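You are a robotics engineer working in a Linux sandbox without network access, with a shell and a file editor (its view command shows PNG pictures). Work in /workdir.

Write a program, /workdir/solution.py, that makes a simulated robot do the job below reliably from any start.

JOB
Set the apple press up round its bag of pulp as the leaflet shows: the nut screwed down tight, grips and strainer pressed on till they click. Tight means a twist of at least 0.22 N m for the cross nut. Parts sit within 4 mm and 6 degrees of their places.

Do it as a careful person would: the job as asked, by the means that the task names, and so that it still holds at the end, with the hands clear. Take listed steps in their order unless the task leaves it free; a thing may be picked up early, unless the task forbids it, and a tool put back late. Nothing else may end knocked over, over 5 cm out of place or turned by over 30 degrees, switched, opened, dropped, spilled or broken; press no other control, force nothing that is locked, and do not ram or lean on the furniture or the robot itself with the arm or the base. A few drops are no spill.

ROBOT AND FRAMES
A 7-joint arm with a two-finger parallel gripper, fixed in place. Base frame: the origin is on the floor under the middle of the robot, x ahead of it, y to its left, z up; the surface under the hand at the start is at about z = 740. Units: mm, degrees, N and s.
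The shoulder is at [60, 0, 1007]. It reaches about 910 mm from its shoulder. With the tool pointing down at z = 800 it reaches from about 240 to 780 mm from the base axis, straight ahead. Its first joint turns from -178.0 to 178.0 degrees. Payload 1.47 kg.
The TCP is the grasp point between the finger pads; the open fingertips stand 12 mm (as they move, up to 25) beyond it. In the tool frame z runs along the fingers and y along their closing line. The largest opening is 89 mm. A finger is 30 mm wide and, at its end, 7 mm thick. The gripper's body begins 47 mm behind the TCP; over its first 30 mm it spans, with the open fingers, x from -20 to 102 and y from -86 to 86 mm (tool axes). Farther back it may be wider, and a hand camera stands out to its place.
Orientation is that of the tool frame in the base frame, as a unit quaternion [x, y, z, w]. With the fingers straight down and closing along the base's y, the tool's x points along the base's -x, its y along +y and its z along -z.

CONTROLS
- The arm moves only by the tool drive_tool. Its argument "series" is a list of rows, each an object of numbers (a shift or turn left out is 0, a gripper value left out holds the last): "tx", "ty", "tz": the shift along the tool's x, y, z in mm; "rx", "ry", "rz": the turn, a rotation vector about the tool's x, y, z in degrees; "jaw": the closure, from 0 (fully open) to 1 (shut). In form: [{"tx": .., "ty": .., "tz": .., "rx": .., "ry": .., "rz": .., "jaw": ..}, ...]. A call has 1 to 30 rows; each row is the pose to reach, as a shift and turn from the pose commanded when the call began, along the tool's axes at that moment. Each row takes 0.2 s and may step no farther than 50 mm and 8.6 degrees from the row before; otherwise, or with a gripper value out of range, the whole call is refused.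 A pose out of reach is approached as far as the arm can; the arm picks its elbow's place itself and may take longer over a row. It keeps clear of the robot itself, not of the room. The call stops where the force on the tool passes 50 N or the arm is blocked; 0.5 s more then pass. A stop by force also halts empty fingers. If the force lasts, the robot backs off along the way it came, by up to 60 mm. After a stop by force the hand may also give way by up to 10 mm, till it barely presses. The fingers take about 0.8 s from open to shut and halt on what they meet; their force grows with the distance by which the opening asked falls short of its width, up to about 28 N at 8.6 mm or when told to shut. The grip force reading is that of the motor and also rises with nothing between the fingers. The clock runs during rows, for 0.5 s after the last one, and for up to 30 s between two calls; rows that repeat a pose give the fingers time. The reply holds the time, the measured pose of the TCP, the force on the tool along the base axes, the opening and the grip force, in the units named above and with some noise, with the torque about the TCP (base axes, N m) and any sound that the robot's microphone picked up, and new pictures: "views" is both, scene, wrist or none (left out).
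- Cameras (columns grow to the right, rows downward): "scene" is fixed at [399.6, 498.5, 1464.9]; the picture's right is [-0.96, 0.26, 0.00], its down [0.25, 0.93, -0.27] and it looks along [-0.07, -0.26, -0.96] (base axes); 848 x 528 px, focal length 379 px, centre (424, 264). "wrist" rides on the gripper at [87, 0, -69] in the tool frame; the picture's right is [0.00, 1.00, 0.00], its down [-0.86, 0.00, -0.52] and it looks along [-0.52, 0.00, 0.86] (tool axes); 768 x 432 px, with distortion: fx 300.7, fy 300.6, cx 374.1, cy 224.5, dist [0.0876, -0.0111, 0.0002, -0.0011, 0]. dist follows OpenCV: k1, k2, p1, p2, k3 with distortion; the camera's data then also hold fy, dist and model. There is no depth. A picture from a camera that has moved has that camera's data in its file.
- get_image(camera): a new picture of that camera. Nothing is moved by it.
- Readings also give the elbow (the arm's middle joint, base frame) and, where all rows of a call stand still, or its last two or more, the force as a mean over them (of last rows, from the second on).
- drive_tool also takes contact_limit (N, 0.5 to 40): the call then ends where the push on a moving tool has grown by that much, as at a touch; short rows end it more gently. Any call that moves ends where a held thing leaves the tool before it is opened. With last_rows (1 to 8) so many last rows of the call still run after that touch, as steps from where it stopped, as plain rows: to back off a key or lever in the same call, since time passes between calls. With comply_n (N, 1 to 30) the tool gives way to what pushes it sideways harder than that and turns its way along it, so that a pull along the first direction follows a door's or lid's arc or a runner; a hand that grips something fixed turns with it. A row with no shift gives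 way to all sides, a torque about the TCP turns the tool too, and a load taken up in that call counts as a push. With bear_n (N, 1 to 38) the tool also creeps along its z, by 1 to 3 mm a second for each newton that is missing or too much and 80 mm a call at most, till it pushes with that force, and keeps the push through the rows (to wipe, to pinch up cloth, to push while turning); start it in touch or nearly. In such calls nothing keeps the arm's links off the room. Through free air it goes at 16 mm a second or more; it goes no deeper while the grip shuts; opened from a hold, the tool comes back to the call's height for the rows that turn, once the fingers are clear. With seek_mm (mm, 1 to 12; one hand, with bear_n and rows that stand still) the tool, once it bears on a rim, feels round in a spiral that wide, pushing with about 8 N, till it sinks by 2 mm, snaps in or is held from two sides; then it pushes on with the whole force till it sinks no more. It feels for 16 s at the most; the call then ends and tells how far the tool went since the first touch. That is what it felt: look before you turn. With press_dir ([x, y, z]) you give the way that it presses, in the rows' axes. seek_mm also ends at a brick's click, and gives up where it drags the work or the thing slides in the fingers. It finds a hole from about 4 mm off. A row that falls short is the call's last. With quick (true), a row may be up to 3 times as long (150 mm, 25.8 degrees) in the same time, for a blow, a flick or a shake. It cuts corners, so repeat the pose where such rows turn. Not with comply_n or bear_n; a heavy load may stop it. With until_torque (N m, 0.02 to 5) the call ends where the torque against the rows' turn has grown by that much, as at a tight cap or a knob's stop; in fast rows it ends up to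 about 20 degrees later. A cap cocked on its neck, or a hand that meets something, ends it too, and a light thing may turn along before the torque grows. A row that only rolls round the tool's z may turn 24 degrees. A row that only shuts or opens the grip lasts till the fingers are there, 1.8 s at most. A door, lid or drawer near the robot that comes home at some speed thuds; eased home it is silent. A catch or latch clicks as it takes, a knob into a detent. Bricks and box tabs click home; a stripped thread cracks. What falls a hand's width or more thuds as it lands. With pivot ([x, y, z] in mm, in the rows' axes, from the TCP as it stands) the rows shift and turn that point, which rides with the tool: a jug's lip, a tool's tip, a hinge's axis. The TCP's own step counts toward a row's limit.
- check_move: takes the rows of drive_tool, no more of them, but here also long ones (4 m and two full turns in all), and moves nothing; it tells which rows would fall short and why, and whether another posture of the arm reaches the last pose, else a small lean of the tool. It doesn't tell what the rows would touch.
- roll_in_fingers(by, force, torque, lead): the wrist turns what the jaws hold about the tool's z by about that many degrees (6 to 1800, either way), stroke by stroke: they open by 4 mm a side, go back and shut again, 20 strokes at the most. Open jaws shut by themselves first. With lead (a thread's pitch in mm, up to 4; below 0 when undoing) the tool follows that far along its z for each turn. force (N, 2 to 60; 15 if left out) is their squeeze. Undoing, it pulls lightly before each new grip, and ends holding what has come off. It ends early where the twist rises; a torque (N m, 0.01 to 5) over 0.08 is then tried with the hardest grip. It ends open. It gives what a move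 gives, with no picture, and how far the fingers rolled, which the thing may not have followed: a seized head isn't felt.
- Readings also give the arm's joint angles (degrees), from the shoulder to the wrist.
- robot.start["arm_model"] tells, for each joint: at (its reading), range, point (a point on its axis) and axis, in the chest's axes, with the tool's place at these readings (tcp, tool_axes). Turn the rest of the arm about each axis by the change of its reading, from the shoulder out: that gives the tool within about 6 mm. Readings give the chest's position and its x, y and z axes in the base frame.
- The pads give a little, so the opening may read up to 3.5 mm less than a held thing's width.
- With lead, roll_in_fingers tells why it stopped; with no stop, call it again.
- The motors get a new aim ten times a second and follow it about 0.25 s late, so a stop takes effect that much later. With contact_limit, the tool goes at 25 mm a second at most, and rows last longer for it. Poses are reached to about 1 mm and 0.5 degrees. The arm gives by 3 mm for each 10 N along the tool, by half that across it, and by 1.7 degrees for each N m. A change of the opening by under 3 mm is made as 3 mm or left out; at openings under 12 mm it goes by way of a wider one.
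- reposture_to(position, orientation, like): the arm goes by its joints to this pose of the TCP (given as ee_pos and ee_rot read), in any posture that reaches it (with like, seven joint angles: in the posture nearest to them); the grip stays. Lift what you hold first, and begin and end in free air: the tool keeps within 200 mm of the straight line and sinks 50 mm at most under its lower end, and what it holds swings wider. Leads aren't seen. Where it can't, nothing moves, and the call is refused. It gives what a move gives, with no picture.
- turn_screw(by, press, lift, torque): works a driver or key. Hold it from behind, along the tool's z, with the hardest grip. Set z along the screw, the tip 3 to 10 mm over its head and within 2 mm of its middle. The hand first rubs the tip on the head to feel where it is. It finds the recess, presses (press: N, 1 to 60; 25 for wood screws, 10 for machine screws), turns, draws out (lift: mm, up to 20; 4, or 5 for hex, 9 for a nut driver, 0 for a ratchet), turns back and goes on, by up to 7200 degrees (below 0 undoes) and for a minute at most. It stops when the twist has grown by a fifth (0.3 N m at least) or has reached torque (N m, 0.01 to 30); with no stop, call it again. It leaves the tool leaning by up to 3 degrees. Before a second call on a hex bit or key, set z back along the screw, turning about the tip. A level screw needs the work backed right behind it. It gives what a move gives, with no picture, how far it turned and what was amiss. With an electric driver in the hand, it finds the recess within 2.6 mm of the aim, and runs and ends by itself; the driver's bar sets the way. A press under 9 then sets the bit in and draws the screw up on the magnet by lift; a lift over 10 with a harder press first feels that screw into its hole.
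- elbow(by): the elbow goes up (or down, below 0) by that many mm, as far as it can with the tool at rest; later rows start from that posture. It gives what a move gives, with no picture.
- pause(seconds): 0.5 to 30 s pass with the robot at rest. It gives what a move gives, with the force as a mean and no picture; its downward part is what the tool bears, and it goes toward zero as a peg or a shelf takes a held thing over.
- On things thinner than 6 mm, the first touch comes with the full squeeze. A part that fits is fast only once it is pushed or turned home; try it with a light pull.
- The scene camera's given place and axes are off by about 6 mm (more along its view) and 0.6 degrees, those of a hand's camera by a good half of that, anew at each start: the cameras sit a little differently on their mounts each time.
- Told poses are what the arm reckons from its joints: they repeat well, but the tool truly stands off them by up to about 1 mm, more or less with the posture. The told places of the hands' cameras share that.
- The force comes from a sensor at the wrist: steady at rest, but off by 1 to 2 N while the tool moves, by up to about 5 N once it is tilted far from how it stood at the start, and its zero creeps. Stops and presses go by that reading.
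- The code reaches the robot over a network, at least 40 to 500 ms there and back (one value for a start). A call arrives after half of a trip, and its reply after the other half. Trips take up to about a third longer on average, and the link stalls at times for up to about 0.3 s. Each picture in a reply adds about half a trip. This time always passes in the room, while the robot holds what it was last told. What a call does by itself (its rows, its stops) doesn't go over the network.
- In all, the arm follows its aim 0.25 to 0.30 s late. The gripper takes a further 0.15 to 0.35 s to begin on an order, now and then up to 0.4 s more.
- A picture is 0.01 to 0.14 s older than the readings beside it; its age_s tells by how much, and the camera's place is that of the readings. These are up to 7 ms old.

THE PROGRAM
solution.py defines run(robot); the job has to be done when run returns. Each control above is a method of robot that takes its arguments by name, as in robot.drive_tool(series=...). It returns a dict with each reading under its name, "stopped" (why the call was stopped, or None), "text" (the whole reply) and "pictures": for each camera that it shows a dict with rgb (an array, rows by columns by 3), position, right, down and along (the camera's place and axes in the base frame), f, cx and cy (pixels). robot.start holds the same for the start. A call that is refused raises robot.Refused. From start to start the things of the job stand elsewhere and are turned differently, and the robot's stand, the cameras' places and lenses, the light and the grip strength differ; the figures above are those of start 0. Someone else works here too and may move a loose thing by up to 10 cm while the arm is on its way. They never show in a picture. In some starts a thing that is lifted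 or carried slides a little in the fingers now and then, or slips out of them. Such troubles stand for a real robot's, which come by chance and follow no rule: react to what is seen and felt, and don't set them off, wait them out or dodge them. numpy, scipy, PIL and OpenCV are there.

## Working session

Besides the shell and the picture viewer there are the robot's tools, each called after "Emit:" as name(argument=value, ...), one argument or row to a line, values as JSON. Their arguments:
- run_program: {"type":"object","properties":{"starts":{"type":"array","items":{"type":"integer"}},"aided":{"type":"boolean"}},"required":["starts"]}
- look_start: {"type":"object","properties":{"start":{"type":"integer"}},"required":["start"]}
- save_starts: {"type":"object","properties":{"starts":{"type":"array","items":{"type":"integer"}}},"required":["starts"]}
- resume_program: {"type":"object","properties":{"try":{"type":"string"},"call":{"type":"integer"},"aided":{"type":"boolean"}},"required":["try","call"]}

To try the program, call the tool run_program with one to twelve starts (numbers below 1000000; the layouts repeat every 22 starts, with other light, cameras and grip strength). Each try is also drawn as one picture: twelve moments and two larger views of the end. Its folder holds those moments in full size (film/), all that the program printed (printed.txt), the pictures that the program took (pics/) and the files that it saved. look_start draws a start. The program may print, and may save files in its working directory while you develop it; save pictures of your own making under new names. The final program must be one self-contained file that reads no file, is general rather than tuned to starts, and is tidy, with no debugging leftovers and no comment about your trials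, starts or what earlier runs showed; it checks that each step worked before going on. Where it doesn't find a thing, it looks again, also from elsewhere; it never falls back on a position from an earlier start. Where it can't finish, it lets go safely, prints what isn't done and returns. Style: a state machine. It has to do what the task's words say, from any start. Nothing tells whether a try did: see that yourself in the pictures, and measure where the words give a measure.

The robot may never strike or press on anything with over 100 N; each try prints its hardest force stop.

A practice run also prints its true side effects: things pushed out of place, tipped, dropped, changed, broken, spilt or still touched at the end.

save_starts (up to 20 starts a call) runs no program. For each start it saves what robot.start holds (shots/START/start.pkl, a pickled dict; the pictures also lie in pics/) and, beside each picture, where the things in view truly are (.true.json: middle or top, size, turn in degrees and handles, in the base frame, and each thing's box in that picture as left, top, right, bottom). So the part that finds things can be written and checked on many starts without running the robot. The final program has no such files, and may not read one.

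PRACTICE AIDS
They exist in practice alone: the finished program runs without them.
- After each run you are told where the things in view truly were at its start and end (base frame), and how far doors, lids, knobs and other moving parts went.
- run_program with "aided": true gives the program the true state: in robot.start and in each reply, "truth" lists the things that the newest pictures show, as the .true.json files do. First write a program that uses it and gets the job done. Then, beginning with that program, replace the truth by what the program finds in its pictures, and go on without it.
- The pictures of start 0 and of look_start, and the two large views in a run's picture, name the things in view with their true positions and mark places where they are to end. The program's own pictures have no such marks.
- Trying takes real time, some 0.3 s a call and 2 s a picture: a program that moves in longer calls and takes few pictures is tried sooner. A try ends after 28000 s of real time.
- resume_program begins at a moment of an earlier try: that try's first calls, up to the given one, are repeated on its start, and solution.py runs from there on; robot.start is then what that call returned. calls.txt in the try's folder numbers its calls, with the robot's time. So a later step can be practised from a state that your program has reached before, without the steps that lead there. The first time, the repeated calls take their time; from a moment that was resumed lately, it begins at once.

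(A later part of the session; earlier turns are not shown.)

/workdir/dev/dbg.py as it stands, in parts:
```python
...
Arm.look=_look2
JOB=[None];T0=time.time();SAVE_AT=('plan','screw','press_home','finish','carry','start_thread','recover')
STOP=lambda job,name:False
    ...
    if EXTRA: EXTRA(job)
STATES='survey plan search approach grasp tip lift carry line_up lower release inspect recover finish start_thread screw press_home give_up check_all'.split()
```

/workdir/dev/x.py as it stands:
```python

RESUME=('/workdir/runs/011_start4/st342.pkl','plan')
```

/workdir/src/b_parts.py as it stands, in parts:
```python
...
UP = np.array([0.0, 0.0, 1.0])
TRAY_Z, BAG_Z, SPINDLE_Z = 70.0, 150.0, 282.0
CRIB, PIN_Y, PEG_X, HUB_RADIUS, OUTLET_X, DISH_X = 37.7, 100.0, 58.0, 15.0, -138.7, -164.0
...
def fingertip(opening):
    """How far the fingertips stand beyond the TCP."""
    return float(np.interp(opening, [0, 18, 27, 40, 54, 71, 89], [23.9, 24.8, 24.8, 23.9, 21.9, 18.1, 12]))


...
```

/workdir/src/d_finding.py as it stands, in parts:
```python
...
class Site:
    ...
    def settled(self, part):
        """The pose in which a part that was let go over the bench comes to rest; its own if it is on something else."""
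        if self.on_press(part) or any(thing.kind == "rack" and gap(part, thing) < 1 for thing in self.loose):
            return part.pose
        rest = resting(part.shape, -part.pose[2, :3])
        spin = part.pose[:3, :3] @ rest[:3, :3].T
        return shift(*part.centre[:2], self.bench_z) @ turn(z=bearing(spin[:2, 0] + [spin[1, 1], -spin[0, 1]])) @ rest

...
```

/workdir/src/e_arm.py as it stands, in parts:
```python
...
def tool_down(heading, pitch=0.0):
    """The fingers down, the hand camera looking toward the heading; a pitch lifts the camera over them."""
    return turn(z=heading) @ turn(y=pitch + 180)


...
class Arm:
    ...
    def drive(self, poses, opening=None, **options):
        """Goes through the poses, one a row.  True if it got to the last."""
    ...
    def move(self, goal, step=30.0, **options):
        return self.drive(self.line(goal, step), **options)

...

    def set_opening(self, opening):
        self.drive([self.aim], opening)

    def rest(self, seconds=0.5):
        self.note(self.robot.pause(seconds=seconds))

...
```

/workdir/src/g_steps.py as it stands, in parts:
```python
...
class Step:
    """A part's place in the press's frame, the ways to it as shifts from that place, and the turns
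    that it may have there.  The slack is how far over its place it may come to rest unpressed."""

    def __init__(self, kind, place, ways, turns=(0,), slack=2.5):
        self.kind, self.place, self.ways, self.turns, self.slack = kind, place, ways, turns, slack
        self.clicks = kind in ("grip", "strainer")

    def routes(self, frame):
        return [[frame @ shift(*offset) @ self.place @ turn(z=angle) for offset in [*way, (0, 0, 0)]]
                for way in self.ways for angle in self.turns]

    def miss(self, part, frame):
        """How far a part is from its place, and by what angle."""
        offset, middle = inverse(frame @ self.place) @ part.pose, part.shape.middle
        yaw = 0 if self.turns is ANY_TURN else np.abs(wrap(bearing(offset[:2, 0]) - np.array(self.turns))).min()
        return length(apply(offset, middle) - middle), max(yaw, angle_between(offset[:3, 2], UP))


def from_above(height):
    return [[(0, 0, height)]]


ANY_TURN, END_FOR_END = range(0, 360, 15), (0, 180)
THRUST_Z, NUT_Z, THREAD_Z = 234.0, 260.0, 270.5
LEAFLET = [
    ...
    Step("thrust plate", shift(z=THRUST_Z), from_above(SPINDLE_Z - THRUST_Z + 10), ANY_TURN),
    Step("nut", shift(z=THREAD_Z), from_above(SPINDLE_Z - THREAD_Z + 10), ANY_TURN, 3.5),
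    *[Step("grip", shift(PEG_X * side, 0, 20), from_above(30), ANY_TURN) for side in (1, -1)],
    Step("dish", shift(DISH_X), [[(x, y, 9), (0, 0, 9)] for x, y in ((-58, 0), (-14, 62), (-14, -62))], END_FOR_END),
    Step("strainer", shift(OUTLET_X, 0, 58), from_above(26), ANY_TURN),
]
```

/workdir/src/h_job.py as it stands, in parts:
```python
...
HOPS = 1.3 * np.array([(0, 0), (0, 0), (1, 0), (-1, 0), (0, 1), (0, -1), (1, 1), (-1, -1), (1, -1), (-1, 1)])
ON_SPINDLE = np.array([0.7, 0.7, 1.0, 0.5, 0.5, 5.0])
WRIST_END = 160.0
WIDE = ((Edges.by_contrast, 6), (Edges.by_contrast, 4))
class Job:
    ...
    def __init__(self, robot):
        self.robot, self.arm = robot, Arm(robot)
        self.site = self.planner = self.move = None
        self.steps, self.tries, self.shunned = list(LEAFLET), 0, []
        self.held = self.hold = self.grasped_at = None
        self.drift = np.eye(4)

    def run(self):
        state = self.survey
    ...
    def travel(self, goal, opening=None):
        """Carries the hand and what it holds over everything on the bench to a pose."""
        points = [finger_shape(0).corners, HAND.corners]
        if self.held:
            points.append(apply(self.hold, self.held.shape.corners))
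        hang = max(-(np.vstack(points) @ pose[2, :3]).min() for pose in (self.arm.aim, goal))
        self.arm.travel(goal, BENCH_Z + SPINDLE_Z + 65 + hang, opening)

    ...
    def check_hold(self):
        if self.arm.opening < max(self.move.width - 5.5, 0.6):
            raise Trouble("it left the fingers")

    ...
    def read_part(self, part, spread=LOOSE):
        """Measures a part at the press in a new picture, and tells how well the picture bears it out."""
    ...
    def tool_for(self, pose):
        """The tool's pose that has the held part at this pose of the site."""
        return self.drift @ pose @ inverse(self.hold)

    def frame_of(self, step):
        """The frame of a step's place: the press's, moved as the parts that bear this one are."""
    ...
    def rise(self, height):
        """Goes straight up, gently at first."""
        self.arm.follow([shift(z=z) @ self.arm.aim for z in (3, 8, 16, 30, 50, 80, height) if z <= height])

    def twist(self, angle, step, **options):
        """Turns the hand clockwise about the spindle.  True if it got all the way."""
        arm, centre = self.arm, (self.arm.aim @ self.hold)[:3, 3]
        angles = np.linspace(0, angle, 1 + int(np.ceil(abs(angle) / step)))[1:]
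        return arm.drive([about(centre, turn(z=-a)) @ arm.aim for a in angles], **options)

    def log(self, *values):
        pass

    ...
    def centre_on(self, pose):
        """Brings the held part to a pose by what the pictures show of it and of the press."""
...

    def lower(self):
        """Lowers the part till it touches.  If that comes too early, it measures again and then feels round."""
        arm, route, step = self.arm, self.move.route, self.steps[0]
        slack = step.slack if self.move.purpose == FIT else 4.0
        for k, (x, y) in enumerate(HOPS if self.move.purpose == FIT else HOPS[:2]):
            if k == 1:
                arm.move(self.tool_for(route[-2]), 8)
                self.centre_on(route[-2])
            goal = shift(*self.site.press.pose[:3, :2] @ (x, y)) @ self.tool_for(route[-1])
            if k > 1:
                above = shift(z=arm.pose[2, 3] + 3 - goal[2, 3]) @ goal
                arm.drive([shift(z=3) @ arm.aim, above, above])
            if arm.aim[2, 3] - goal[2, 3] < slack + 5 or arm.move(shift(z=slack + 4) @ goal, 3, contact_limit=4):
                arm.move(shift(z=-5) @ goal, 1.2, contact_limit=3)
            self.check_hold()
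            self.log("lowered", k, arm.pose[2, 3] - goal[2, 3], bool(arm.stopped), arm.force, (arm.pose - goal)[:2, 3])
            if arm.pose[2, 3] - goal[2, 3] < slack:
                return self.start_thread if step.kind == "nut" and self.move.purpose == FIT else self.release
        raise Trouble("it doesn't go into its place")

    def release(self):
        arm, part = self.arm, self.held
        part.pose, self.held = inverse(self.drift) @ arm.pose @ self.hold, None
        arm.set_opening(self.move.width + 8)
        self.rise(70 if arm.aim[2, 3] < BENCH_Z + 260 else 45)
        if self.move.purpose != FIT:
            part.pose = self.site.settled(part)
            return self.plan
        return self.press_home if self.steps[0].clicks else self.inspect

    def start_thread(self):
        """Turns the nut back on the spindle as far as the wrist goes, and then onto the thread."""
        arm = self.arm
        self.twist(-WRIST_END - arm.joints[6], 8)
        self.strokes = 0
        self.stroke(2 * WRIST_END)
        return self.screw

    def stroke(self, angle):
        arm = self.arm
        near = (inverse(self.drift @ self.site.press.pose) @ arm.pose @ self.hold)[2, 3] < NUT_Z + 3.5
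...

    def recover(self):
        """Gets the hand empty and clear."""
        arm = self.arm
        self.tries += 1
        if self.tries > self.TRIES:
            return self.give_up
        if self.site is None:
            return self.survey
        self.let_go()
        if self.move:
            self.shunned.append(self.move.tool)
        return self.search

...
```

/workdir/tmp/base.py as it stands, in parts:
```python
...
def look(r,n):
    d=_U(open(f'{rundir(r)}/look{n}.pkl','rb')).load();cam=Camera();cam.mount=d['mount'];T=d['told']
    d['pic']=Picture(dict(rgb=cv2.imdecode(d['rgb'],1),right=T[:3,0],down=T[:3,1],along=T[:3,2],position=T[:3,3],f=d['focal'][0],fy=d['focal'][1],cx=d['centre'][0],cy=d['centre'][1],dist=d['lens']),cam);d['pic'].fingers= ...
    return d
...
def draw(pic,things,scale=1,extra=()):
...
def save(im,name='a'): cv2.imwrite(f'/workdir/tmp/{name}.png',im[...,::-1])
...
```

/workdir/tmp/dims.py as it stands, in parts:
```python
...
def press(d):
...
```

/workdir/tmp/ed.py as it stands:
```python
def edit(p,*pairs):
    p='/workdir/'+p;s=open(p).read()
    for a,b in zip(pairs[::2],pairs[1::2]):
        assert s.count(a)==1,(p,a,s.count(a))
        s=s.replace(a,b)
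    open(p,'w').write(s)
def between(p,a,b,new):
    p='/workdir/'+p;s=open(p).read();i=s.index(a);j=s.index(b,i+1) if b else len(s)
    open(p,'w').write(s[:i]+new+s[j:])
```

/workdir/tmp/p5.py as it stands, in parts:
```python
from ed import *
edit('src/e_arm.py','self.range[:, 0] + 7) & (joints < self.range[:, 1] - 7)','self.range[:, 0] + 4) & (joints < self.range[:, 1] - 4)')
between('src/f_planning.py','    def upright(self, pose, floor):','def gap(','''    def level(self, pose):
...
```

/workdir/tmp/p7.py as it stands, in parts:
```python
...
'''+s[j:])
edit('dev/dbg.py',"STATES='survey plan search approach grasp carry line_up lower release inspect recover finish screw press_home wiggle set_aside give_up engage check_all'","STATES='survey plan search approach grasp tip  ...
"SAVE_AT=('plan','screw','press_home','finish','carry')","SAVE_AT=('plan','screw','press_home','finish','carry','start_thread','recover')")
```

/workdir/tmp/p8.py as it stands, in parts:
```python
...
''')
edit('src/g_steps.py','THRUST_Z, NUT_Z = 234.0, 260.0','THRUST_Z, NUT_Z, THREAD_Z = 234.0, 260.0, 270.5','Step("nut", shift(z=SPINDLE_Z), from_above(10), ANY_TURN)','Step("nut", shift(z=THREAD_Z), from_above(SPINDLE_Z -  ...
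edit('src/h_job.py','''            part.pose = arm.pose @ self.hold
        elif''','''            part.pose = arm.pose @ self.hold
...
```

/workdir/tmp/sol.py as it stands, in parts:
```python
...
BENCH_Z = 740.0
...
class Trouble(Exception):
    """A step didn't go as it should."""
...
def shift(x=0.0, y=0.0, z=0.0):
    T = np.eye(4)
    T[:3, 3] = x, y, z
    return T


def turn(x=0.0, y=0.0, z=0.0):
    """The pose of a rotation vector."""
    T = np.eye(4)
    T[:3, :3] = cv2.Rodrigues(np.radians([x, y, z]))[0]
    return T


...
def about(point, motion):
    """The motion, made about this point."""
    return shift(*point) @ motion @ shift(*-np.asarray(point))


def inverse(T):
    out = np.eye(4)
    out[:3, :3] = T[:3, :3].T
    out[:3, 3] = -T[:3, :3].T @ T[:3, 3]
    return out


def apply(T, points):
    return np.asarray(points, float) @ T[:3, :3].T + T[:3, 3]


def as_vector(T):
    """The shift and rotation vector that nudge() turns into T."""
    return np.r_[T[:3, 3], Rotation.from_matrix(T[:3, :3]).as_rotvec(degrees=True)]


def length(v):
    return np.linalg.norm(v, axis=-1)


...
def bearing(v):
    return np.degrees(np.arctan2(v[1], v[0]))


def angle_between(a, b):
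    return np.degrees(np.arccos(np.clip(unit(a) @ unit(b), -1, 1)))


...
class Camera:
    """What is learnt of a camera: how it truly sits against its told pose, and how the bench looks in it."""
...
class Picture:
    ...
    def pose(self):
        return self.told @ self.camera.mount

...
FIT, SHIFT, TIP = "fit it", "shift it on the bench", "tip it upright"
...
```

```bash
cd /workdir; cat src/f_planning.py; ls runs; ls runs/013_start4 | head -60
```

```text
# ---------------------------------------------------------------- choosing a grasp

def all_round(z, width):
    return [((0, 0, z), turn(z=a)[:3, 0], width, 0.0) for a in range(0, 180, 15)]


X, Y = np.eye(3)[:2]
SLATS = [((77.5, 0, 97), X, 13.0, 0.0)] + [
    (apply(turn(z=16.3 * k), (79.6, 0, 97)), turn(z=16.3 * k)[:3, 0], 8.8, 0.5 * abs(k)) for k in (-3, -2, 2, 3)]
# Where the pads may take a part: a point, the closing line, the width there and a cost.
HANDLES = {
    "green half": SLATS, "red half": SLATS,
    "pin": all_round(96, 18.8),
    "half plate": [((CRIB, y, 27), X, 22.0, abs(y) / 50) for y in range(-24, 25, 8)],
    "block": [((x, 0, 16), Y, 22.0, abs(x) / 25) for x in range(-40, 41, 10)]
    + [((x, 0, 12), axis, width, 3.0) for x in (-45, 0, 45) for axis, width in ((Y, 22.0), (UP, 24.0))],
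    "thrust plate": all_round(20, 33.6),
    "nut": [((0, 0, 16), Y, 30.0, 0.0), ((0, 0, 12), UP, 24.0, 0.0)]
    + [((x, 0, z), X, 9.6, 0.0) for x in (-PEG_X, PEG_X) for z in (32, 35)],
    "grip": all_round(27, 24.0) + [((0, 0, 22), UP, 44.0, 1.0)],
    "dish": [((x, 0, 35), X, 3.0, 0.3) for x in (-48.5, 48.5)]
    + [((x, y, 35), Y, 3.0, 0.5) for x in (-24, 24) for y in (-26.5, 26.5)]
    + [((x, 0, 34), Y, 56.0, 0.0) for x in (-28, 28)],
    "strainer": all_round(31, 27.6),
}
BITES = {4: 0.6, 8: 0.15, 12: 0.0}
SIDEWAYS = {-8: 0.3, 0: 0.0, 8: 0.3}
STEEPEST, TIGHTEST, FAR = 58.0, 1.0, 16.0
FIT, SHIFT, TIP = "fit it", "shift it on the bench", "tip it upright"


class Grasps:
    """All the ways to hold one kind of part, as poses of the tool in the part's frame."""

    def __init__(self, kind):
        rows = []
        for point, across, width, cost in HANDLES[kind]:
            first = unit(np.cross(np.cross(across, UP if abs(across[2]) < 0.5 else Y), across))
            for y, angle in itertools.product((across, -across), range(0, 360, 10)):
                frame = shift(*point)
                frame[:3, :3] = np.c_[np.cross(y, first), y, first] @ turn(y=angle)[:3, :3]
                rows += [(frame @ shift(-side, 0, bite - fingertip(width)), width, cost + BITES[bite] + SIDEWAYS[side])
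                         for bite in BITES for side in SIDEWAYS]
        self.shape, self.fits = SHAPES[kind], {}
        self.tools, self.widths, self.costs = (np.array(column) for column in zip(*rows))
        self.tips = np.array([fingertip(width) for width in self.widths])

    def suit(self, purpose):
        """Which grasps suit a purpose: the nut is tipped by a peg, shifted by its hub and fitted along its axis."""
        if self.shape is not SHAPES["nut"]:
            return np.ones(len(self.tools), bool)
        along_axis = (self.tools[:, 2, 2] < -0.999) & (length(self.tools[:, :2, 3]) < 1)
        return {TIP: self.widths < 12, SHIFT: self.widths > 12, FIT: along_axis}[purpose]

    def level(self, pose):
        """Which grasps close level and lean no more than they may, with the part at this pose."""
        upward = pose[2, :3] @ self.tools[:, :3, :3]
        return (np.abs(upward[:, 1]) < 0.22) & (-upward[:, 2] > np.cos(np.radians(STEEPEST)))

    def above(self, pose, floor):
        """Which grasps keep the hand above the floor, with the part at this pose."""
        upward, heights = pose[2, :3] @ self.tools[:, :3, :3], (pose @ self.tools)[:, 2, 3]
        tips = self.tips * upward[:, 2] - 15 * np.abs(upward[:, 0]) - (self.widths / 2 + 16) * np.abs(upward[:, 1])
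        return heights + np.minimum(tips, (upward @ HAND.corners.T).min(1) - 4) > floor + 2

    def fit(self, k):
        """Whether the hand touches the part with its pads alone."""
        if k not in self.fits:
            self.fits[k] = all(gap((shape, self.tools[k]), (self.shape, np.eye(4))) > 1.0
                               for shape in (finger_shape(self.widths[k] + 5), HAND))
        return self.fits[k]


def gap(one, other):
    """A lower bound of the distance between two things, each (shape, pose), up to FAR."""
    least = FAR
    for (shape, pose), (body, place) in ((one, other), (other, one)):
        between = inverse(place) @ pose
        middle = apply(between, shape.middle)
        if length(middle - np.clip(middle, body.low, body.high)) > shape.radius + FAR:
            return FAR
        points = apply(between, shape.points)
        points = points[((points > body.low - FAR) & (points < body.high + FAR)).all(1)]
        if len(points):
            least = min(least, body.distance(points).min())
    return least


class Move:
    """What is to be done with a part: where the tool picks it and how the tool then holds it (both in the
    part's frame), its width there, the opening to come with, and the poses on its way, the last one its goal."""

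    def __init__(self, part, purpose, pick, tool, width, opening, route):
        self.part, self.purpose, self.pick, self.tool = part, purpose, pick, tool
        self.width, self.opening, self.route, self.origin = width, opening, route, part.pose


class Planner:
    """Chooses grasps that the arm reaches and that keep the hand clear of everything."""
    RISES = (20, 55, 100, 160, 230)

    def __init__(self, site, kinematics):
        self.site, self.kinematics, self.grasps = site, kinematics, {}

    def grasps_of(self, kind):
        if kind not in self.grasps:
            self.grasps[kind] = Grasps(kind)
        return self.grasps[kind]

    def postures(self, tools):
        """The joint angles for tool poses, and a cost for each that is infinite out of reach."""
        keys = np.round(np.c_[tools[:, :3, 3] / 14, tools[:, :3, 1:3].reshape(-1, 6) * 12]).astype(int)
        _, first, which = np.unique(keys, axis=0, return_index=True, return_inverse=True)
        joints, reached = self.kinematics.solve(tools[first])
        lifts = np.clip(BENCH_Z + SPINDLE_Z + 70 - tools[first, 2, 3], 50, 110)
        lifted, liftable = self.kinematics.solve([shift(z=lift) @ tool for lift, tool in zip(lifts, tools[first])])
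        strain = np.maximum(self.kinematics.strain(joints), self.kinematics.strain(lifted))
        strain[~reached | ~liftable | (np.abs(lifted - joints).max(1) > 60)] = np.inf
        lean = np.degrees(np.arccos(np.clip(-tools[:, 2, 2], -1, 1)))
        slant = np.degrees(np.arccos(np.clip(-tools[:, 2, :3] @ CAMERA_VIEW, -1, 1)))
        return joints[which.ravel()], strain[which.ravel()] + 0.5 * (lean / 45) ** 2 + 0.3 * (slant / 50) ** 2

    def clearance(self, tools, opening, joints, but=()):
        """How near the hand and arm come to anything at these tool poses and above the first and last of them."""
        things, least = self.site.things(*but) + self.site.bounds, FAR
        centres, radii = self.kinematics.links(joints)
        ends = [tools[0]] + [tools[-1]] * bool(np.abs(tools[-1] - tools[0])[:2].max() > 0.1)
        for tool in [*tools[::-1], *(shift(z=rise) @ end for rise in self.RISES for end in ends)]:
            balls = centres + tool[:3, 3] - tools[-1][:3, 3]
            for shape, pose in things:
                least = min(least, gap((finger_shape(opening), tool), (shape, pose)), gap((HAND, tool), (shape, pose)) - 1.5)
                if shape.radius > 100 and shape is not self.site.bounds[-1][0]:
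                    least = min(least, (shape.distance(apply(inverse(pose), balls)) - radii).min())
                if least < TIGHTEST:
                    return least
        return least

    def crowding(self, tools, opening, joints, but=()):
        """A cost that grows as the clearance shrinks."""
        clear = self.clearance(tools, opening, joints, but)
        return np.inf if clear < TIGHTEST else 5 / clear - 5 / FAR

    def tilted(self, part, angle):
        """The part's pose with its far side raised by an angle, as fingers that reach out so will leave it."""
        outward = unit((part.centre - self.kinematics.shoulder) * [1, 1, 0])
        pose = about(part.centre, turn(*angle * np.cross(outward, UP))) @ part.pose
        return shift(z=apply(part.pose, part.shape.corners)[:, 2].min() - apply(pose, part.shape.corners)[:, 2].min()) @ pose

    def choose(self, parts, purpose, routes, shun, tilt=0.0):
        """The best move of one of the parts along one of the routes, or None.  Shunned grasps cost more."""
        grasps, floor = self.grasps_of(parts[0].kind), self.site.bench_z
        origins, goals = [self.tilted(part, tilt) for part in parts], [route[-1] for route in routes]
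        pickable = [grasps.suit(purpose) & grasps.level(part.pose) & grasps.above(origin, floor)
                    for part, origin in zip(parts, origins)]
        placeable = [grasps.level(goal) & grasps.above(goal, floor) & np.any(pickable, 0) for goal in goals]
        if not np.any(placeable):
            return None
        pick_joints, pick_costs = self.posture_table(origins, grasps, pickable & np.any(placeable, 0))
        place_joints, place_costs = self.posture_table(goals, grasps, np.array(placeable))
        costs = pick_costs[:, None] + place_costs[None] + grasps.costs
        for tool in shun:
            costs += 0.8 * (np.einsum("nij,ij->n", grasps.tools[:, :3, :3], tool[:3, :3]) > 2.9)
        known, best, lowest = {}, None, np.inf
        for p, r, k in zip(*np.unravel_index(np.argsort(costs, axis=None), costs.shape)):
            cost, part, tool, width = costs[p, r, k], parts[p], grasps.tools[k], grasps.widths[k]
            if cost >= lowest - 0.1 or len(known) > (400 if best else 2500):
                break
            if not grasps.fit(k):
                continue
            grasp, opening = origins[p] @ tool, width + 14 + tilt / 3
            ends = [([pose @ tool for pose in routes[r]], width + 8, place_joints[r, k]), ([grasp], opening, pick_joints[p, k])]
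            keys = [(np.round(np.array(tools)[[0, -1], :3] * [30, 30, 30, 1]).astype(int).tobytes(), wide) for tools, wide, _ in ends]
            for key, end in zip(keys, ends):
                if key not in known and cost + sum(known.get(key, 0) for key in keys) < lowest:
                    known[key] = self.crowding(*end, [part])
            cost += sum(known.get(key, np.inf) for key in keys)
            if cost < lowest and all(gap((finger_shape(opening), shift(z=z) @ grasp), part) > 1 for z in (0, 6, 14, 28)):
                best, lowest = Move(part, purpose, inverse(part.pose) @ grasp, tool, width, opening, routes[r]), cost
                best.cost = cost
        return best

    def posture_table(self, poses, grasps, usable):
        """Joint angles and costs for each pose of a part and each grasp; infinite costs for those not usable."""
        which, ks = np.nonzero(usable)
        joints, costs = np.zeros((*usable.shape, 7)), np.full(usable.shape, np.inf)
        joints[which, ks], costs[which, ks] = self.postures(np.array(poses)[which] @ grasps.tools[ks])
        return joints, costs

    def pressing(self, point):
        """The best tool pose that has the shut fingertips on a point from above, or None."""
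        tools = np.array([shift(*point) @ tool_down(heading, pitch) @ shift(z=-fingertip(0))
                          for heading in range(0, 360, 15) for pitch in (0, -8, 8)])
        joints, costs = self.postures(tools)
        costs += 20 * (1 + tools[:, 2, 2])
        for k in np.flatnonzero(np.isfinite(costs)):
            costs[k] += self.crowding([shift(z=8) @ tools[k]], 0, joints[k])
        return tools[costs.argmin()] if np.isfinite(costs.min()) else None

    def next_move(self, parts, routes, shun):
        """A move that gains something, else one that takes a part, as it lies, to where there is such a move."""
        move = self.gaining_move(parts, routes, shun)
        for tilt, part in itertools.product((0, 16, 22, 28), parts):
            move = move or self.shifting(part, resting(part.shape, -part.pose[2, :3]), shun,
                                         lambda: self.gaining_move([part], routes, ()), tilt)
        return move

    def gaining_move(self, parts, routes, shun):
        """The move that fits one of the parts, else one that turns a part toward upright, else None."""
        move = self.choose(parts, FIT, routes, shun)
        for part in parts:
            if move is None and part.pose[2, 2] < 0.8:
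                move = self.tipping(part, shun) or self.shifting(part, self.better_rest(part), shun, lambda: True)
        return move

    def shifting(self, part, rest, shun, useful, tilt=0.0):
        """A move to a free spot of the bench, where the part, in this resting pose, has to pass a test."""
        here = part.pose
        routes = [[shift(*spot + UP * z) @ turn(z=yaw) @ rest for z in (25, 0)]
                  for spot in self.free_spots(part) for yaw in range(0, 360, 30)]
        for _ in range(12):
            move = self.choose([part], SHIFT, routes, shun, tilt)
            if move is None:
                break
            part.pose = move.route[-1]
            passed, part.pose = useful(), here
            if passed:
                return move
            routes = [route for route in routes if np.abs(route[-1] - move.route[-1])[:3, :3].max() > 0.1]
        return None

    def tipping(self, nut, shun):
        """The move that rolls a nut from its side over the rim of its hub; None for any other part."""
        if nut.kind != "nut" or abs(nut.pose[2, 2]) > 0.7:
            return None
        bore = nut.pose[:3, 2]
        axis, angle = unit(np.cross(bore, UP)), angle_between(bore, UP)
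        rim = nut.pose[:3, 3] - HUB_RADIUS * np.cross(axis, bore)
        return self.choose([nut], TIP, [[shift(z=0.6 * share) @ about(rim, turn(*axis * angle * share)) @ nut.pose
                                         for share in np.linspace(0, 1, 7)[1:]]], shun)

    def better_rest(self, part):
        """The next resting pose on the shortest way of regrasps that stands a part upright."""
        grasps = self.grasps_of(part.kind)
        rests = sorted(RESTS[part.kind], key=lambda rest: -rest[2, 2])
        usable = [grasps.level(rest) & grasps.above(rest, 0.0) & grasps.suit(SHIFT) for rest in rests]
        here, order = grasps.level(part.pose) & grasps.above(part.pose, self.site.bench_z), [0]
        for k in order:
            if any(map(grasps.fit, np.flatnonzero(here & usable[k]))):
                return rests[k]
            order += [j for j in range(len(rests))
                      if j not in order and any(map(grasps.fit, np.flatnonzero(usable[j] & usable[k])))]
        return rests[0]

    def free_spots(self, part, count=3):
        """Points of the bench with room round them, handy for the arm."""
        site = self.site
        grid = np.dstack(np.meshgrid(*[np.arange(a + 60, b - 59, 20) for a, b in zip(site.low, site.high)]))
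        spots = apply(site.press.pose, level(grid.reshape(-1, 2), 0))
        room = np.minimum(grid - site.low, site.high - grid).min(-1).ravel() + 30
        for (shape, pose), z in itertools.product(site.things(part), (8, 66)):
            room = np.minimum(room, shape.distance(apply(inverse(pose), spots + z * UP)))
        room -= part.shape.radius
        reach = length((spots - self.kinematics.shoulder)[:, :2])
        cost = np.maximum(70 - room, 0) + 0.3 * np.abs(reach - 450) + 0.03 * length(spots - part.centre) + 1e4 * (room < 12)
        chosen = []
        while len(chosen) < count and cost.min() < 1e4:
            chosen.append(spots[cost.argmin()])
            cost[length(spots - chosen[-1]) < 90] = np.inf
        return chosen
002_start1
004_start4
005_start4
006_start4
007_start0
008_start19
008_start3
008_start35
008_start5
008_start7
008_start8
009_start4
010_start4
011_start10
011_start4
012_start4
013_start4
calls.txt
film
film.png
log.txt
look347.pkl
look357.pkl
look363.pkl
look367.pkl
look374.pkl
look401.pkl
look411.pkl
look421.pkl
look431.pkl
look441.pkl
look451.pkl
look460.pkl
look470.pkl
look479.pkl
look489.pkl
look499.pkl
look508.pkl
look514.pkl
look518.pkl
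look522.pkl
pics
printed.txt
solution.py
st342.pkl
st353.pkl
st363.pkl
st394.pkl
st397.pkl
st407.pkl
st417.pkl
st427.pkl
st437.pkl
st447.pkl
st456.pkl
st466.pkl
st475.pkl
st485.pkl
st495.pkl
st505.pkl
st508.pkl
```

```bash
cd /workdir; grep -v 'look ' runs/013_start4/log.txt | cut -c1-220 | head -120
```

```text
plan #342 t0 w0
   plan nut tip it upright 3.62 [279.4 296.2 754.4] [-58.0 -3.6 23.8] [-0.64 -0.77]
approach #342 t0 w0
   seen 0.78 [-1.6 0.4 -0.1]
grasp #347 t717 w8
   grasp 10.00 9.60 [0.99 0.29 -0.49 0.14 -0.08 0.14] [0.50 -0.10 -0.80]
tip #350 t725 w14
   tipped 10.00 [0.1 -1.2 2.8] [0.08 0.08 0.01]
release #351 t729 w20
plan #353 t733 w24
   plan nut fit it 0.99 [313.0 294.4 759.9] [-0.0 0.0 4.0] [-0.00 -1.00]
approach #353 t733 w24
   seen 0.67 [-0.66 -0.30 0.11]
grasp #357 t741 w31
   grasp 30.40 30.00 [-0.48 -0.01 -0.01 -0.02 -0.22 -0.22] [-0.30 -1.00 -0.40]
lift #361 t750 w38
   lifted 30.40 [0.3 0.1 -2.6] [-0.01 0.05 0.01]
   hold 0.56 1 [0.2 0.5 -0.2 0.1 1.2 0.1]
carry #363 t752 w42
line_up #366 t760 w51
   hold 0.75 1 [1.4 -0.1 -0.7 0.1 -0.3 0.0]
   press [0.1 2.0 -0.8 -0.0 0.1 -0.1]
lower #370 t765 w59
   lowered 0 8.31 True [0.3 -1.6 -2.7] [0.68 -0.89]
   hold 0.74 1 [0.37 0.03 -0.01 -0.02 0.40 -0.01]
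   press [0.4 2.1 -0.9 -0.0 0.1 -0.1]
   lowered 1 9.19 True [0.3 -0.8 -2.5] [0.3 -1.1]
   lowered 2 10.99 True [0.1 -1.4 -2.2] [-0.47 0.32]
   lowered 3 11.40 True [1.5 -1.6 -2.0] [0.53 0.22]
   lowered 4 11.79 True [0.6 -3.1 -1.6] [0.03 -0.58]
   lowered 5 5.60 True [4.0 -2.4 -4.4] [0.53 -0.28]
   lowered 6 10.29 True [0.8 -3.2 -2.1] [-0.8 -1.8]
   lowered 7 12.80 True [-0.4 0.1 -2.1] [0.6 3.3]
   lowered 8 1.49 True [0.5 -0.8 -2.5] [-0.7 -1.1]
start_thread #394 t805 w110
      STOP drive_tool: stopped in row 11: the held thing left the tool; the commanded pose is now the measured one
      drive_tool.out of reach, approached as far as the arm can: row 9 (row 9: joint 7 at its end (1 is at the shoulder); short by 0.0 mm and 4.0 degrees)
   stroke z 272.12 j7 176.50 F [-6.7 -0.4 -0.3] T [0.02 0.03 0.00] 31.60 None
screw #397 t818 w128
   press [0.50 0.69 -0.71 -0.08 -0.00 -0.00]
   nut 0.11 [-0.10 -0.04 -0.17 0.00 -0.04 0.10] [-0.3 -0.6 271.9]
   stroke z 270.54 j7 176.50 F [3.7 -3.4 2.3] T [-0.12 -0.07 0.00] 31.60 None
screw #407 t843 w153
   press [0.85 0.41 -0.33 -0.21 0.13 0.30]
   nut 0.20 [-0.54 0.80 -0.46 0.02 -0.04 0.45] [0.2 -3.5 270.1]
   stroke z 268.77 j7 176.50 F [-8.5 10.4 3.9] T [0.33 0.13 0.03] 31.60 None
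screw #417 t868 w176
   press [0.56 0.75 -0.66 -0.11 0.03 -0.01]
   nut 0.12 [-0.4 -0.5 -0.4 -0.1 0.0 -1.1] [-0.5 0.5 268.3]
      drive_tool.out of reach, approached as far as the arm can: row 23 (row 23: joint 7 at its end (1 is at the shoulder); short by 0.0 mm and 1.0 degrees)
   stroke z 267.69 j7 176.60 F [6.3 -5.6 5.0] T [-0.04 -0.20 0.03] 32.00 None
screw #427 t893 w196
   press [0.50 0.51 -0.64 -0.21 0.03 0.07]
   nut 0.19 [-0.18 0.30 0.32 0.05 -0.05 -0.46] [0.5 -3.4 268.0]
      drive_tool.out of reach, approached as far as the arm can: row 23 (row 23: joint 7 at its end (1 is at the shoulder); short by 0.0 mm and 1.0 degrees)
   stroke z 267.59 j7 176.60 F [-2.2 6.6 4.1] T [0.18 -0.01 0.02] 32.00 None
screw #437 t917 w217
   press [0.64 0.82 -0.52 -0.10 0.10 0.12]
   nut 0.20 [-1.0 0.2 -1.0 0.0 -0.2 -0.7] [-0.1 -1.1 266.5]
      drive_tool.out of reach, approached as far as the arm can: row 23 (row 23: joint 7 at its end (1 is at the shoulder); short by 0.0 mm and 1.0 degrees)
   stroke z 265.48 j7 176.60 F [4.8 -5.6 5.1] T [-0.04 -0.21 -0.02] 32.00 None
screw #447 t942 w242
   press [0.60 0.70 -0.51 -0.21 0.13 0.21]
   nut 0.17 [-0.12 0.27 0.54 0.03 -0.21 -0.33] [0.3 -2.8 266.0]
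      drive_tool.out of reach, approached as far as the arm can: row 23 (row 23: joint 7 at its end (1 is at the shoulder); short by 0.0 mm and 0.0 degrees)
   stroke z 265.69 j7 176.60 F [-1.5 4.2 2.6] T [0.13 -0.09 0.02] 32.00 None
screw #456 t966 w266
   press [0.76 0.81 -0.47 -0.08 0.04 0.11]
   nut 0.24 [-0.09 0.13 -0.00 -0.00 0.02 -0.29] [-0.3 -1.3 265.7]
      drive_tool.out of reach, approached as far as the arm can: row 23 (row 23: joint 7 at its end (1 is at the shoulder); short by 0.0 mm and 1.0 degrees)
   stroke z 265.46 j7 176.70 F [1.9 -3.6 2.6] T [-0.02 -0.05 -0.04] 32.00 None
screw #466 t991 w291
   press [0.66 0.77 -0.60 -0.20 0.13 0.29]
   nut 0.14 [0.07 0.20 -0.04 0.01 -0.06 0.40] [-0.1 -1.7 265.4]
   stroke z 264.90 j7 176.10 F [-1.5 -3.1 2.7] T [0.03 -0.12 0.04] 32.00 None
screw #475 t1014 w316
   press [0.27 0.80 -0.91 -0.07 0.07 -0.00]
   nut 0.31 [-0.09 0.36 0.00 -0.07 0.09 -0.26] [-0.1 -2.2 264.9]
   stroke z 264.70 j7 176.60 F [2.6 1.7 1.1] T [0.25 -0.27 0.05] 32.00 None
screw #485 t1039 w341
   press [0.67 0.79 -0.50 -0.25 0.14 0.27]
   nut 0.13 [-0.09 0.14 0.12 0.03 -0.21 0.27] [-0.1 -1.3 264.8]
   stroke z 264.18 j7 176.10 F [-1.8 -2.1 4.5] T [-0.03 0.06 0.02] 32.00 None
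screw #495 t1064 w368
   press [0.55 0.67 -0.85 -0.10 0.04 0.02]
   nut 0.27 [-0.27 0.25 -0.07 0.09 0.06 0.11] [0.1 -2.7 264.1]
      STOP drive_tool: stopped in row 16: the torque grew by the amount asked; the commanded pose is now the measured one
   stroke z 263.83 j7 116.30 F [0.80 -0.50 0.80] T [0.11 -0.05 -0.19] 32.00 stopped in row 16: the torque grew by the amount asked; the commanded pose is now the measured one
screw #505 t1088 w394
inspect #507 t1092 w398
   press [0.69 -0.03 -0.42 -0.13 0.02 0.15]
   placed 0.22 3.55 2.21 [-1.1 -1.9 -8.2 3.3 0.3 -171.3]
   TROUBLE it isn't seen in its place
recover #508 t1092 w400
search #510 t1097 w403
```

```bash
cd /workdir; cat > tmp/v.py <<'E'
from base import *
r=sys.argv[1];ims=[]
for n in sys.argv[2:]:
    d=look(r,int(n));site=d['site'];pic=d['pic']
    part=d['move'].part if d['move'] else None
    things=[(sh,d['drift']@T) for sh,T in site.things()]
    im=draw(pic,things,1)
    ims.append(np.hstack([pic.rgb.astype(np.uint8),im]))
save(np.vstack(ims))
E
cd tmp; python3 v.py 013_start4 401 411 508
```

```text
(no output)
```

View /workdir/tmp/a.png

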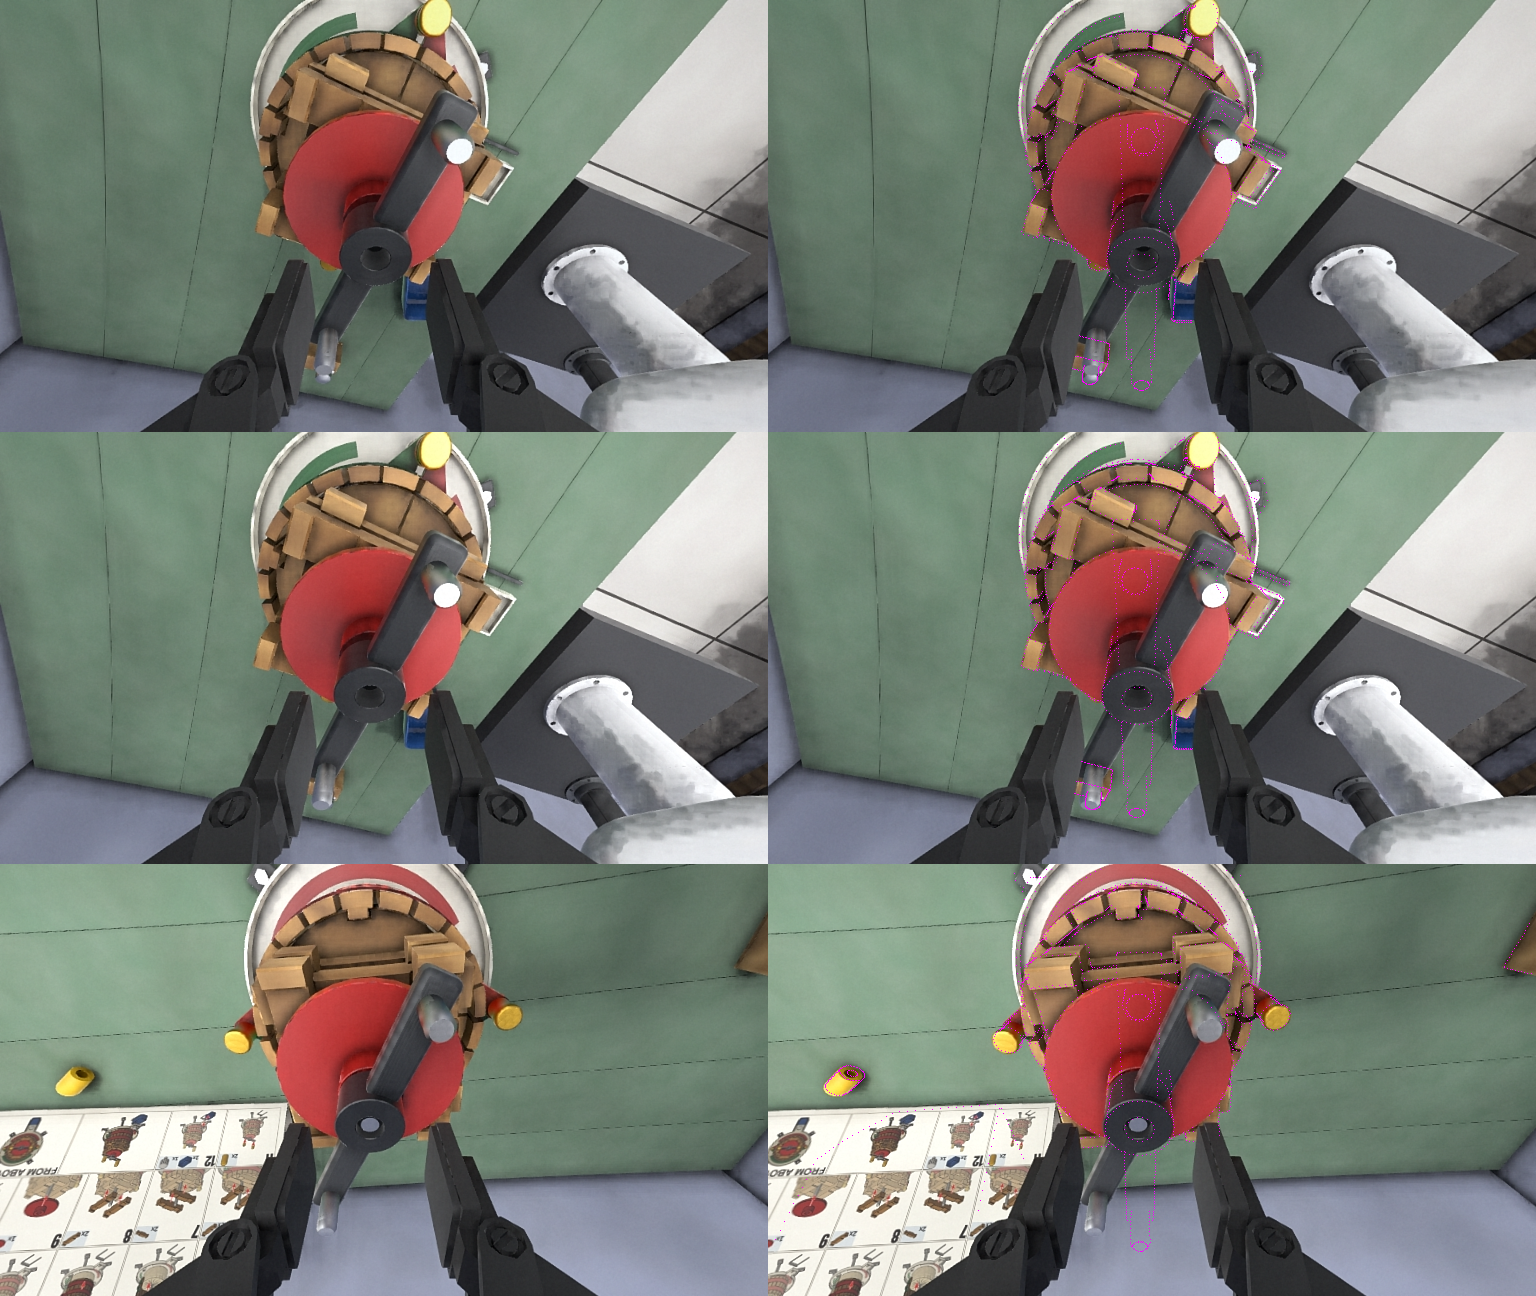

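```bash
cd /workdir; sed -n '390,402p' runs/013_start4/calls.txt | cut -c1-400; cat runs/013_start4/printed.txt | tail -20 | cut -c1-300; grep -v 'look ' runs/012_start4/log.txt | cut -c1-200 | tail -40
```

```text
390 797.2 s drive_tool
391 798.6 s drive_tool
392 800.2 s drive_tool
393 801.8 s drive_tool
394 804.6 s drive_tool
395 807.9 s drive_tool
396 814.9 s drive_tool
397 817.7 s drive_tool
398 819.9 s drive_tool
399 821.8 s drive_tool
400 827.4 s drive_tool
401 827.8 s get_image
402 830.0 s drive_tool
nut: it isn't seen in its place
Traceback (most recent call last):
  File "solution.py", line 1807, in run
    job.run()
    ~~~~~~~^^
  File "solution.py", line 1346, in run
    state = state()
  File "solution.py", line 1785, in g
    try: return f(self)
                ~^^^^^^
  File "solution.py", line 1713, in search
    pictures = self.sweep(15 * (self.tries % 3) * (-1) ** self.tries)
  File "solution.py", line 1374, in sweep
    scene = Picture(self.robot.start["pictures"]["scene"], Camera())
                    ~~~~~~~~~~~~~~~~~~~~~~~~~~~~^^^^^^^^^
KeyError: 'scene'
recover #414 t846 w792
search #420 t861 w810
plan #432 t885 w829
   plan nut fit it 1.12 [313.6 298.1 764.2] [0.0 0.0 4.0] [-0.00 -1.00]
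approach #432 t885 w829
   seen 0.62 [-1.6 -5.3 -0.0]
grasp #436 t896 w838
   grasp 30.40 30.00 [0.13 -0.37 0.07 -0.03 -0.16 -0.16] [0.00 -0.20 0.20]
lift #440 t905 w844
   lifted 30.40 [0.1 -0.5 -3.3] [0.07 0.02 0.00]
   hold 0.61 8 [0.6 0.6 1.5 0.6 0.4 -0.1]
carry #442 t908 w850
line_up #445 t917 w861
   hold 0.63 1 [0.34 0.13 -0.38 0.32 0.35 -0.00]
   press [0.2 2.0 -0.6 -0.0 0.1 -0.1]
lower #449 t922 w869
   lowered 0 1.98 True [1.4 -0.7 -1.9] [1.1 -0.0]
start_thread #451 t926 w873
   start z 283.35 xy [0.00 0.00] j7 3.60 F [1.4 -0.7 -1.9] T [0.00 0.02 0.01] 30.40 stopped in row 7: the force on the tool changed by as much as was asked; the commanded pose now lies on the row's li
   back z 283.45 xy [-0.55 0.79] j7 -160.60 F [0.0 -0.5 -3.1] T [0.08 0.01 0.00] 30.40 None
   fw z 274.96 xy [-0.46 0.68] j7 -120.20 F [0.0 0.1 -2.7] T [0.06 0.03 0.01] 30.40 None
   fw z 272.86 xy [1.6 -0.1] j7 -80.00 F [4.1 0.3 1.5] T [0.19 0.38 0.05] 30.40 None
   fw z 272.46 xy [0.9 -1.4] j7 -39.70 F [8.0 -3.9 -0.4] T [0.44 0.20 0.05] 30.40 None
   fw z 272.37 xy [-0.5 -2.2] j7 0.20 F [7.3 -5.8 1.4] T [0.34 0.01 0.06] 30.40 None
   fw z 272.27 xy [-1.3 -1.2] j7 39.80 F [0.8 -5.6 2.6] T [0.19 -0.17 0.03] 30.40 None
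   fw z 272.07 xy [-1.7 -0.4] j7 79.20 F [-2.7 -5.4 1.3] T [0.06 -0.29 0.04] 30.40 None
   fw z 271.78 xy [-1.6 1.4] j7 118.50 F [-8.2 -3.2 2.6] T [-0.07 -0.20 0.04] 30.40 None
   fw z 271.50 xy [-0.3 1.9] j7 158.00 F [-7.5 -1.7 1.5] T [-0.14 0.15 0.04] 30.40 None
clock: 947.7
ee_pos: [484.4, -102.5, 1041.1]
ee_rot: [-0.069, 0.998, 0.009, -0.013]
wrist_force: [-7.5, -1.7, 1.5]
torque: [-0.14, 0.15, 0.04]
width: 30.4
grasp_force: 28.3
joint angles: [-15.4, -6.8, 1.5, 111.9, 0.7, 76.7, 158.0]
elbow: [76.8, -3.0, 1304.2]
joints allow a turn about the tool's z of: [20.0, -330.0]
chest position: [-0.1, -0.0, 1007.0]
chest axes: [[1.0, 0.0, 0.0003], [0.0, 1.0, 0.0], [-0.0003, 0.0, 1.0]]
```

```bash
cd /workdir; cat > tmp/e1.py <<'E'
from ed import *
edit('src/g_steps.py',
'''    that it may have there.  The slack is how far over its place it may come to rest unpressed."""

    def __init__(self, kind, place, ways, turns=(0,), slack=2.5):
        self.kind, self.place, self.ways, self.turns, self.slack = kind, place, ways, turns, slack
        self.clicks = kind in ("grip", "strainer")

    def routes(self, frame):
        return [[frame @ shift(*offset) @ self.place @ turn(z=angle) for offset in [*way, (0, 0, 0)]]
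''','''    that it may have there.  A part that has to be fastened stands proud of its place till it is."""

    def __init__(self, kind, place, ways, turns=(0,), proud=0.0):
        self.kind, self.place, self.ways, self.turns, self.proud = kind, place, ways, turns, proud

    def routes(self, frame):
        return [[frame @ shift(*offset) @ self.place @ turn(z=angle) for offset in [*way, (0, 0, self.proud)]]
''',
'''    def miss(self, part, frame):
        """How far a part is from its place, and by what angle."""
''','''    def has(self, part, frame, over=0.0):
        """Whether a part is in its place, or no more than so much over it."""
''',
'''        return length(apply(offset, middle) - middle), max(yaw, angle_between(offset[:3, 2], UP))
''','''        miss = apply(offset, middle) - middle
        return length(miss - UP * np.clip(miss[2], 0, over)) < 3.5 and max(yaw, angle_between(offset[:3, 2], UP)) < 5
''',
'THRUST_Z, NUT_Z, THREAD_Z = 234.0, 260.0, 270.5','THRUST_Z, NUT_Z = 234.0, 260.0',
'Step("nut", shift(z=THREAD_Z), from_above(SPINDLE_Z - THREAD_Z + 10), ANY_TURN, 3.5)','Step("nut", shift(z=NUT_Z), from_above(SPINDLE_Z - NUT_Z + 10), ANY_TURN, 11.5)',
'shift(PEG_X * side, 0, 20), from_above(30), ANY_TURN)','shift(PEG_X * side, 0, 19.2), from_above(30), ANY_TURN, 4.0)',
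'from_above(26), ANY_TURN)','from_above(26), ANY_TURN, 4.0)')
between('src/h_job.py','    def lower(self):','    def recover(self):','''    def lower(self):
        """Lowers the part till it touches.  If that comes too early, it measures again and then feels round."""
        arm, route, step = self.arm, self.move.route, self.steps[0]
        fitting = self.move.purpose == FIT
        slack = 2.5 if fitting else 4.0
        for k, (x, y) in enumerate(HOPS if fitting else HOPS[:2]):
            if k == 1:
                arm.move(self.tool_for(route[-2]), 8)
                self.centre_on(route[-2])
            goal = shift(*self.site.press.pose[:3, :2] @ (x, y)) @ self.tool_for(route[-1])
            if k > 1:
                above = shift(z=arm.pose[2, 3] + 3 - goal[2, 3]) @ goal
                arm.drive([shift(z=3) @ arm.aim, above, above])
            if arm.aim[2, 3] - goal[2, 3] < slack + 5 or arm.move(shift(z=slack + 4) @ goal, 3, contact_limit=4):
                arm.move(shift(z=-5) @ goal, 1.2, contact_limit=3)
            self.check_hold()
            self.log("lowered", k, arm.pose[2, 3] - goal[2, 3], bool(arm.stopped), arm.force, (arm.pose - goal)[:2, 3])
            if fitting and step.proud and arm.pose[2, 3] - goal[2, 3] >= slack:
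                arm.bear([arm.aim] * 2, 8, seek_mm=4)
                self.log("sought", arm.pose[2, 3] - goal[2, 3], arm.force, (arm.pose - goal)[:2, 3], arm.text[:400])
            if arm.pose[2, 3] - goal[2, 3] < slack:
                return self.start_thread if step.kind == "nut" and fitting else self.release
        raise Trouble("it doesn't go into its place")

    def start_thread(self):
        """Gives the nut its first part of a turn, bearing on it lightly."""
        arm, centre = self.arm, (self.arm.aim @ self.hold)[:3, 3]
        angles = np.arange(6, min(180, WRIST_END - arm.joints[6]), 6)
        arm.bear([about(centre, turn(z=-angle)) @ arm.aim for angle in angles], 3, until_torque=0.3)
        self.log('started', 'z', (inverse(self.drift @ self.site.press.pose) @ arm.pose @ self.hold)[2, 3], 'j7', arm.joints[6], 'F', arm.force, 'T', arm.torque, arm.opening, arm.stopped)
        return self.release

    def release(self):
        arm, part = self.arm, self.held
        part.pose, self.held = inverse(self.drift) @ arm.pose @ self.hold, None
        arm.set_opening(self.move.width + 8)
        self.rise(70 if arm.aim[2, 3] < BENCH_Z + 260 else 45)
        if self.move.purpose != FIT:
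            part.pose = self.site.settled(part)
            return self.plan
        return self.inspect

    def inspect(self):
        """Checks that the part sits in its place, and goes on to fasten it or to the next step."""
        part, step = self.move.part, self.steps[0]
        rating = self.read_part(part)
        self.log("placed", rating, as_vector(inverse(self.frame_of(step) @ step.place) @ part.pose))
        if rating < 0.3:
            self.site.loose.remove(part)
        if rating < 0.3 or not step.has(part, self.frame_of(step), step.proud):
            raise Trouble("it isn't seen in its place")
        if step.proud and not self.fastened:
            return self.spin if part.kind == "nut" else self.press_home
        self.site.loose.remove(part)
        self.site.fitted.append(part)
        self.steps.pop(0)
        self.move, self.tries, self.shunned, self.fastened = None, 0, [], False
        return self.plan

    def crank(self, angle):
        """The tool's pose that has the shut fingertips beside the nut's hub, in this direction from it."""
        point = apply(self.drift @ self.site.press.pose, (NUT_Z + 10) * UP) + CRANK * turn(z=angle)[:3, 0]
        return shift(*point) @ tool_down(bearing(self.site.press.centre - self.arm.kinematics.shoulder) + 180) @ shift(z=-fingertip(0))

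    def twist(self, idle):
        """The tool's twist on the nut in N m, from how its readings differ from the idle ones."""
        arm = self.arm
        lever = (arm.pose - self.drift @ self.site.press.pose)[:3, 3] / 1000
        return arm.torque[2] - idle[1][2] + np.cross(lever, arm.force - idle[0])[2]

    def spin(self):
        """Pushes the nut round by its bar with the shut fingers, till it meets the thrust plate."""
        arm, nut = self.arm, self.move.part
        angle = bearing(nut.pose[:2, 0]) + 90
        self.travel(shift(z=50) @ self.crank(angle), 0)
        if not arm.move(self.crank(angle), 5, contact_limit=4):
            raise Trouble("the fingers met something on the way down")
        arm.rest()
        idle = arm.force, arm.torque
        for _ in range(12):
            done = arm.drive([self.crank(angle - 10 * k) for k in range(1, 31)], contact_limit=3)
            angle = bearing((arm.pose - self.drift @ self.site.press.pose)[:2, 3])
            self.log('spin', angle, self.twist(idle), arm.force - idle[0], arm.stopped)
            if not done:
                break
        for _ in range(40):
            angle -= 1.5
            arm.drive([self.crank(angle)] * 3)
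            self.log('tighten', angle, bearing((arm.pose - self.drift @ self.site.press.pose)[:2, 3]), self.twist(idle), arm.force - idle[0])
            if self.twist(idle) > 0.4:
                break
        arm.drive([self.crank(angle + 8), self.crank(angle + 16)])
        self.rise(50)
        arm.set_opening(60)
        arm.look()
        return None

    def press_home(self):
        return None

''')
between('src/h_job.py','    def twist(self, angle, step','    def log(self','')
edit('src/h_job.py','WRIST_END = 160.0','WRIST_END, CRANK = 168.0, 46.0','''        self.drift = np.eye(4)

    def run''','''        self.drift, self.fastened = np.eye(4), False

    def run''','''        scene = Picture(self.robot.start["pictures"]["scene"], Camera())''','''        scene = Picture(self.robot.get_image(camera="scene")["pictures"]["scene"], Camera())''')
edit('src/e_arm.py','''    def set_opening(self''','''    def bear(self, poses, force, **options):
        """Goes through the poses while pressing straight down with a force."""
        if len(poses):
            self.drive(poses, bear_n=force, press_dir=(-self.aim[2, :3]).tolist(), **options)
            self.aim = self.pose

    def set_opening(self''')
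edit('dev/dbg.py',"SAVE_AT=('plan','screw',","SAVE_AT=('plan','spin','lower',","start_thread screw","start_thread spin tighten")
E
cd tmp; python3 e1.py; cd ..; echo "RESUME=('/workdir/runs/013_start4/st363.pkl','carry')" > dev/x.py; ./build.sh dev/dbg.py dev/x.py
```

```text
1819 solution.py
```

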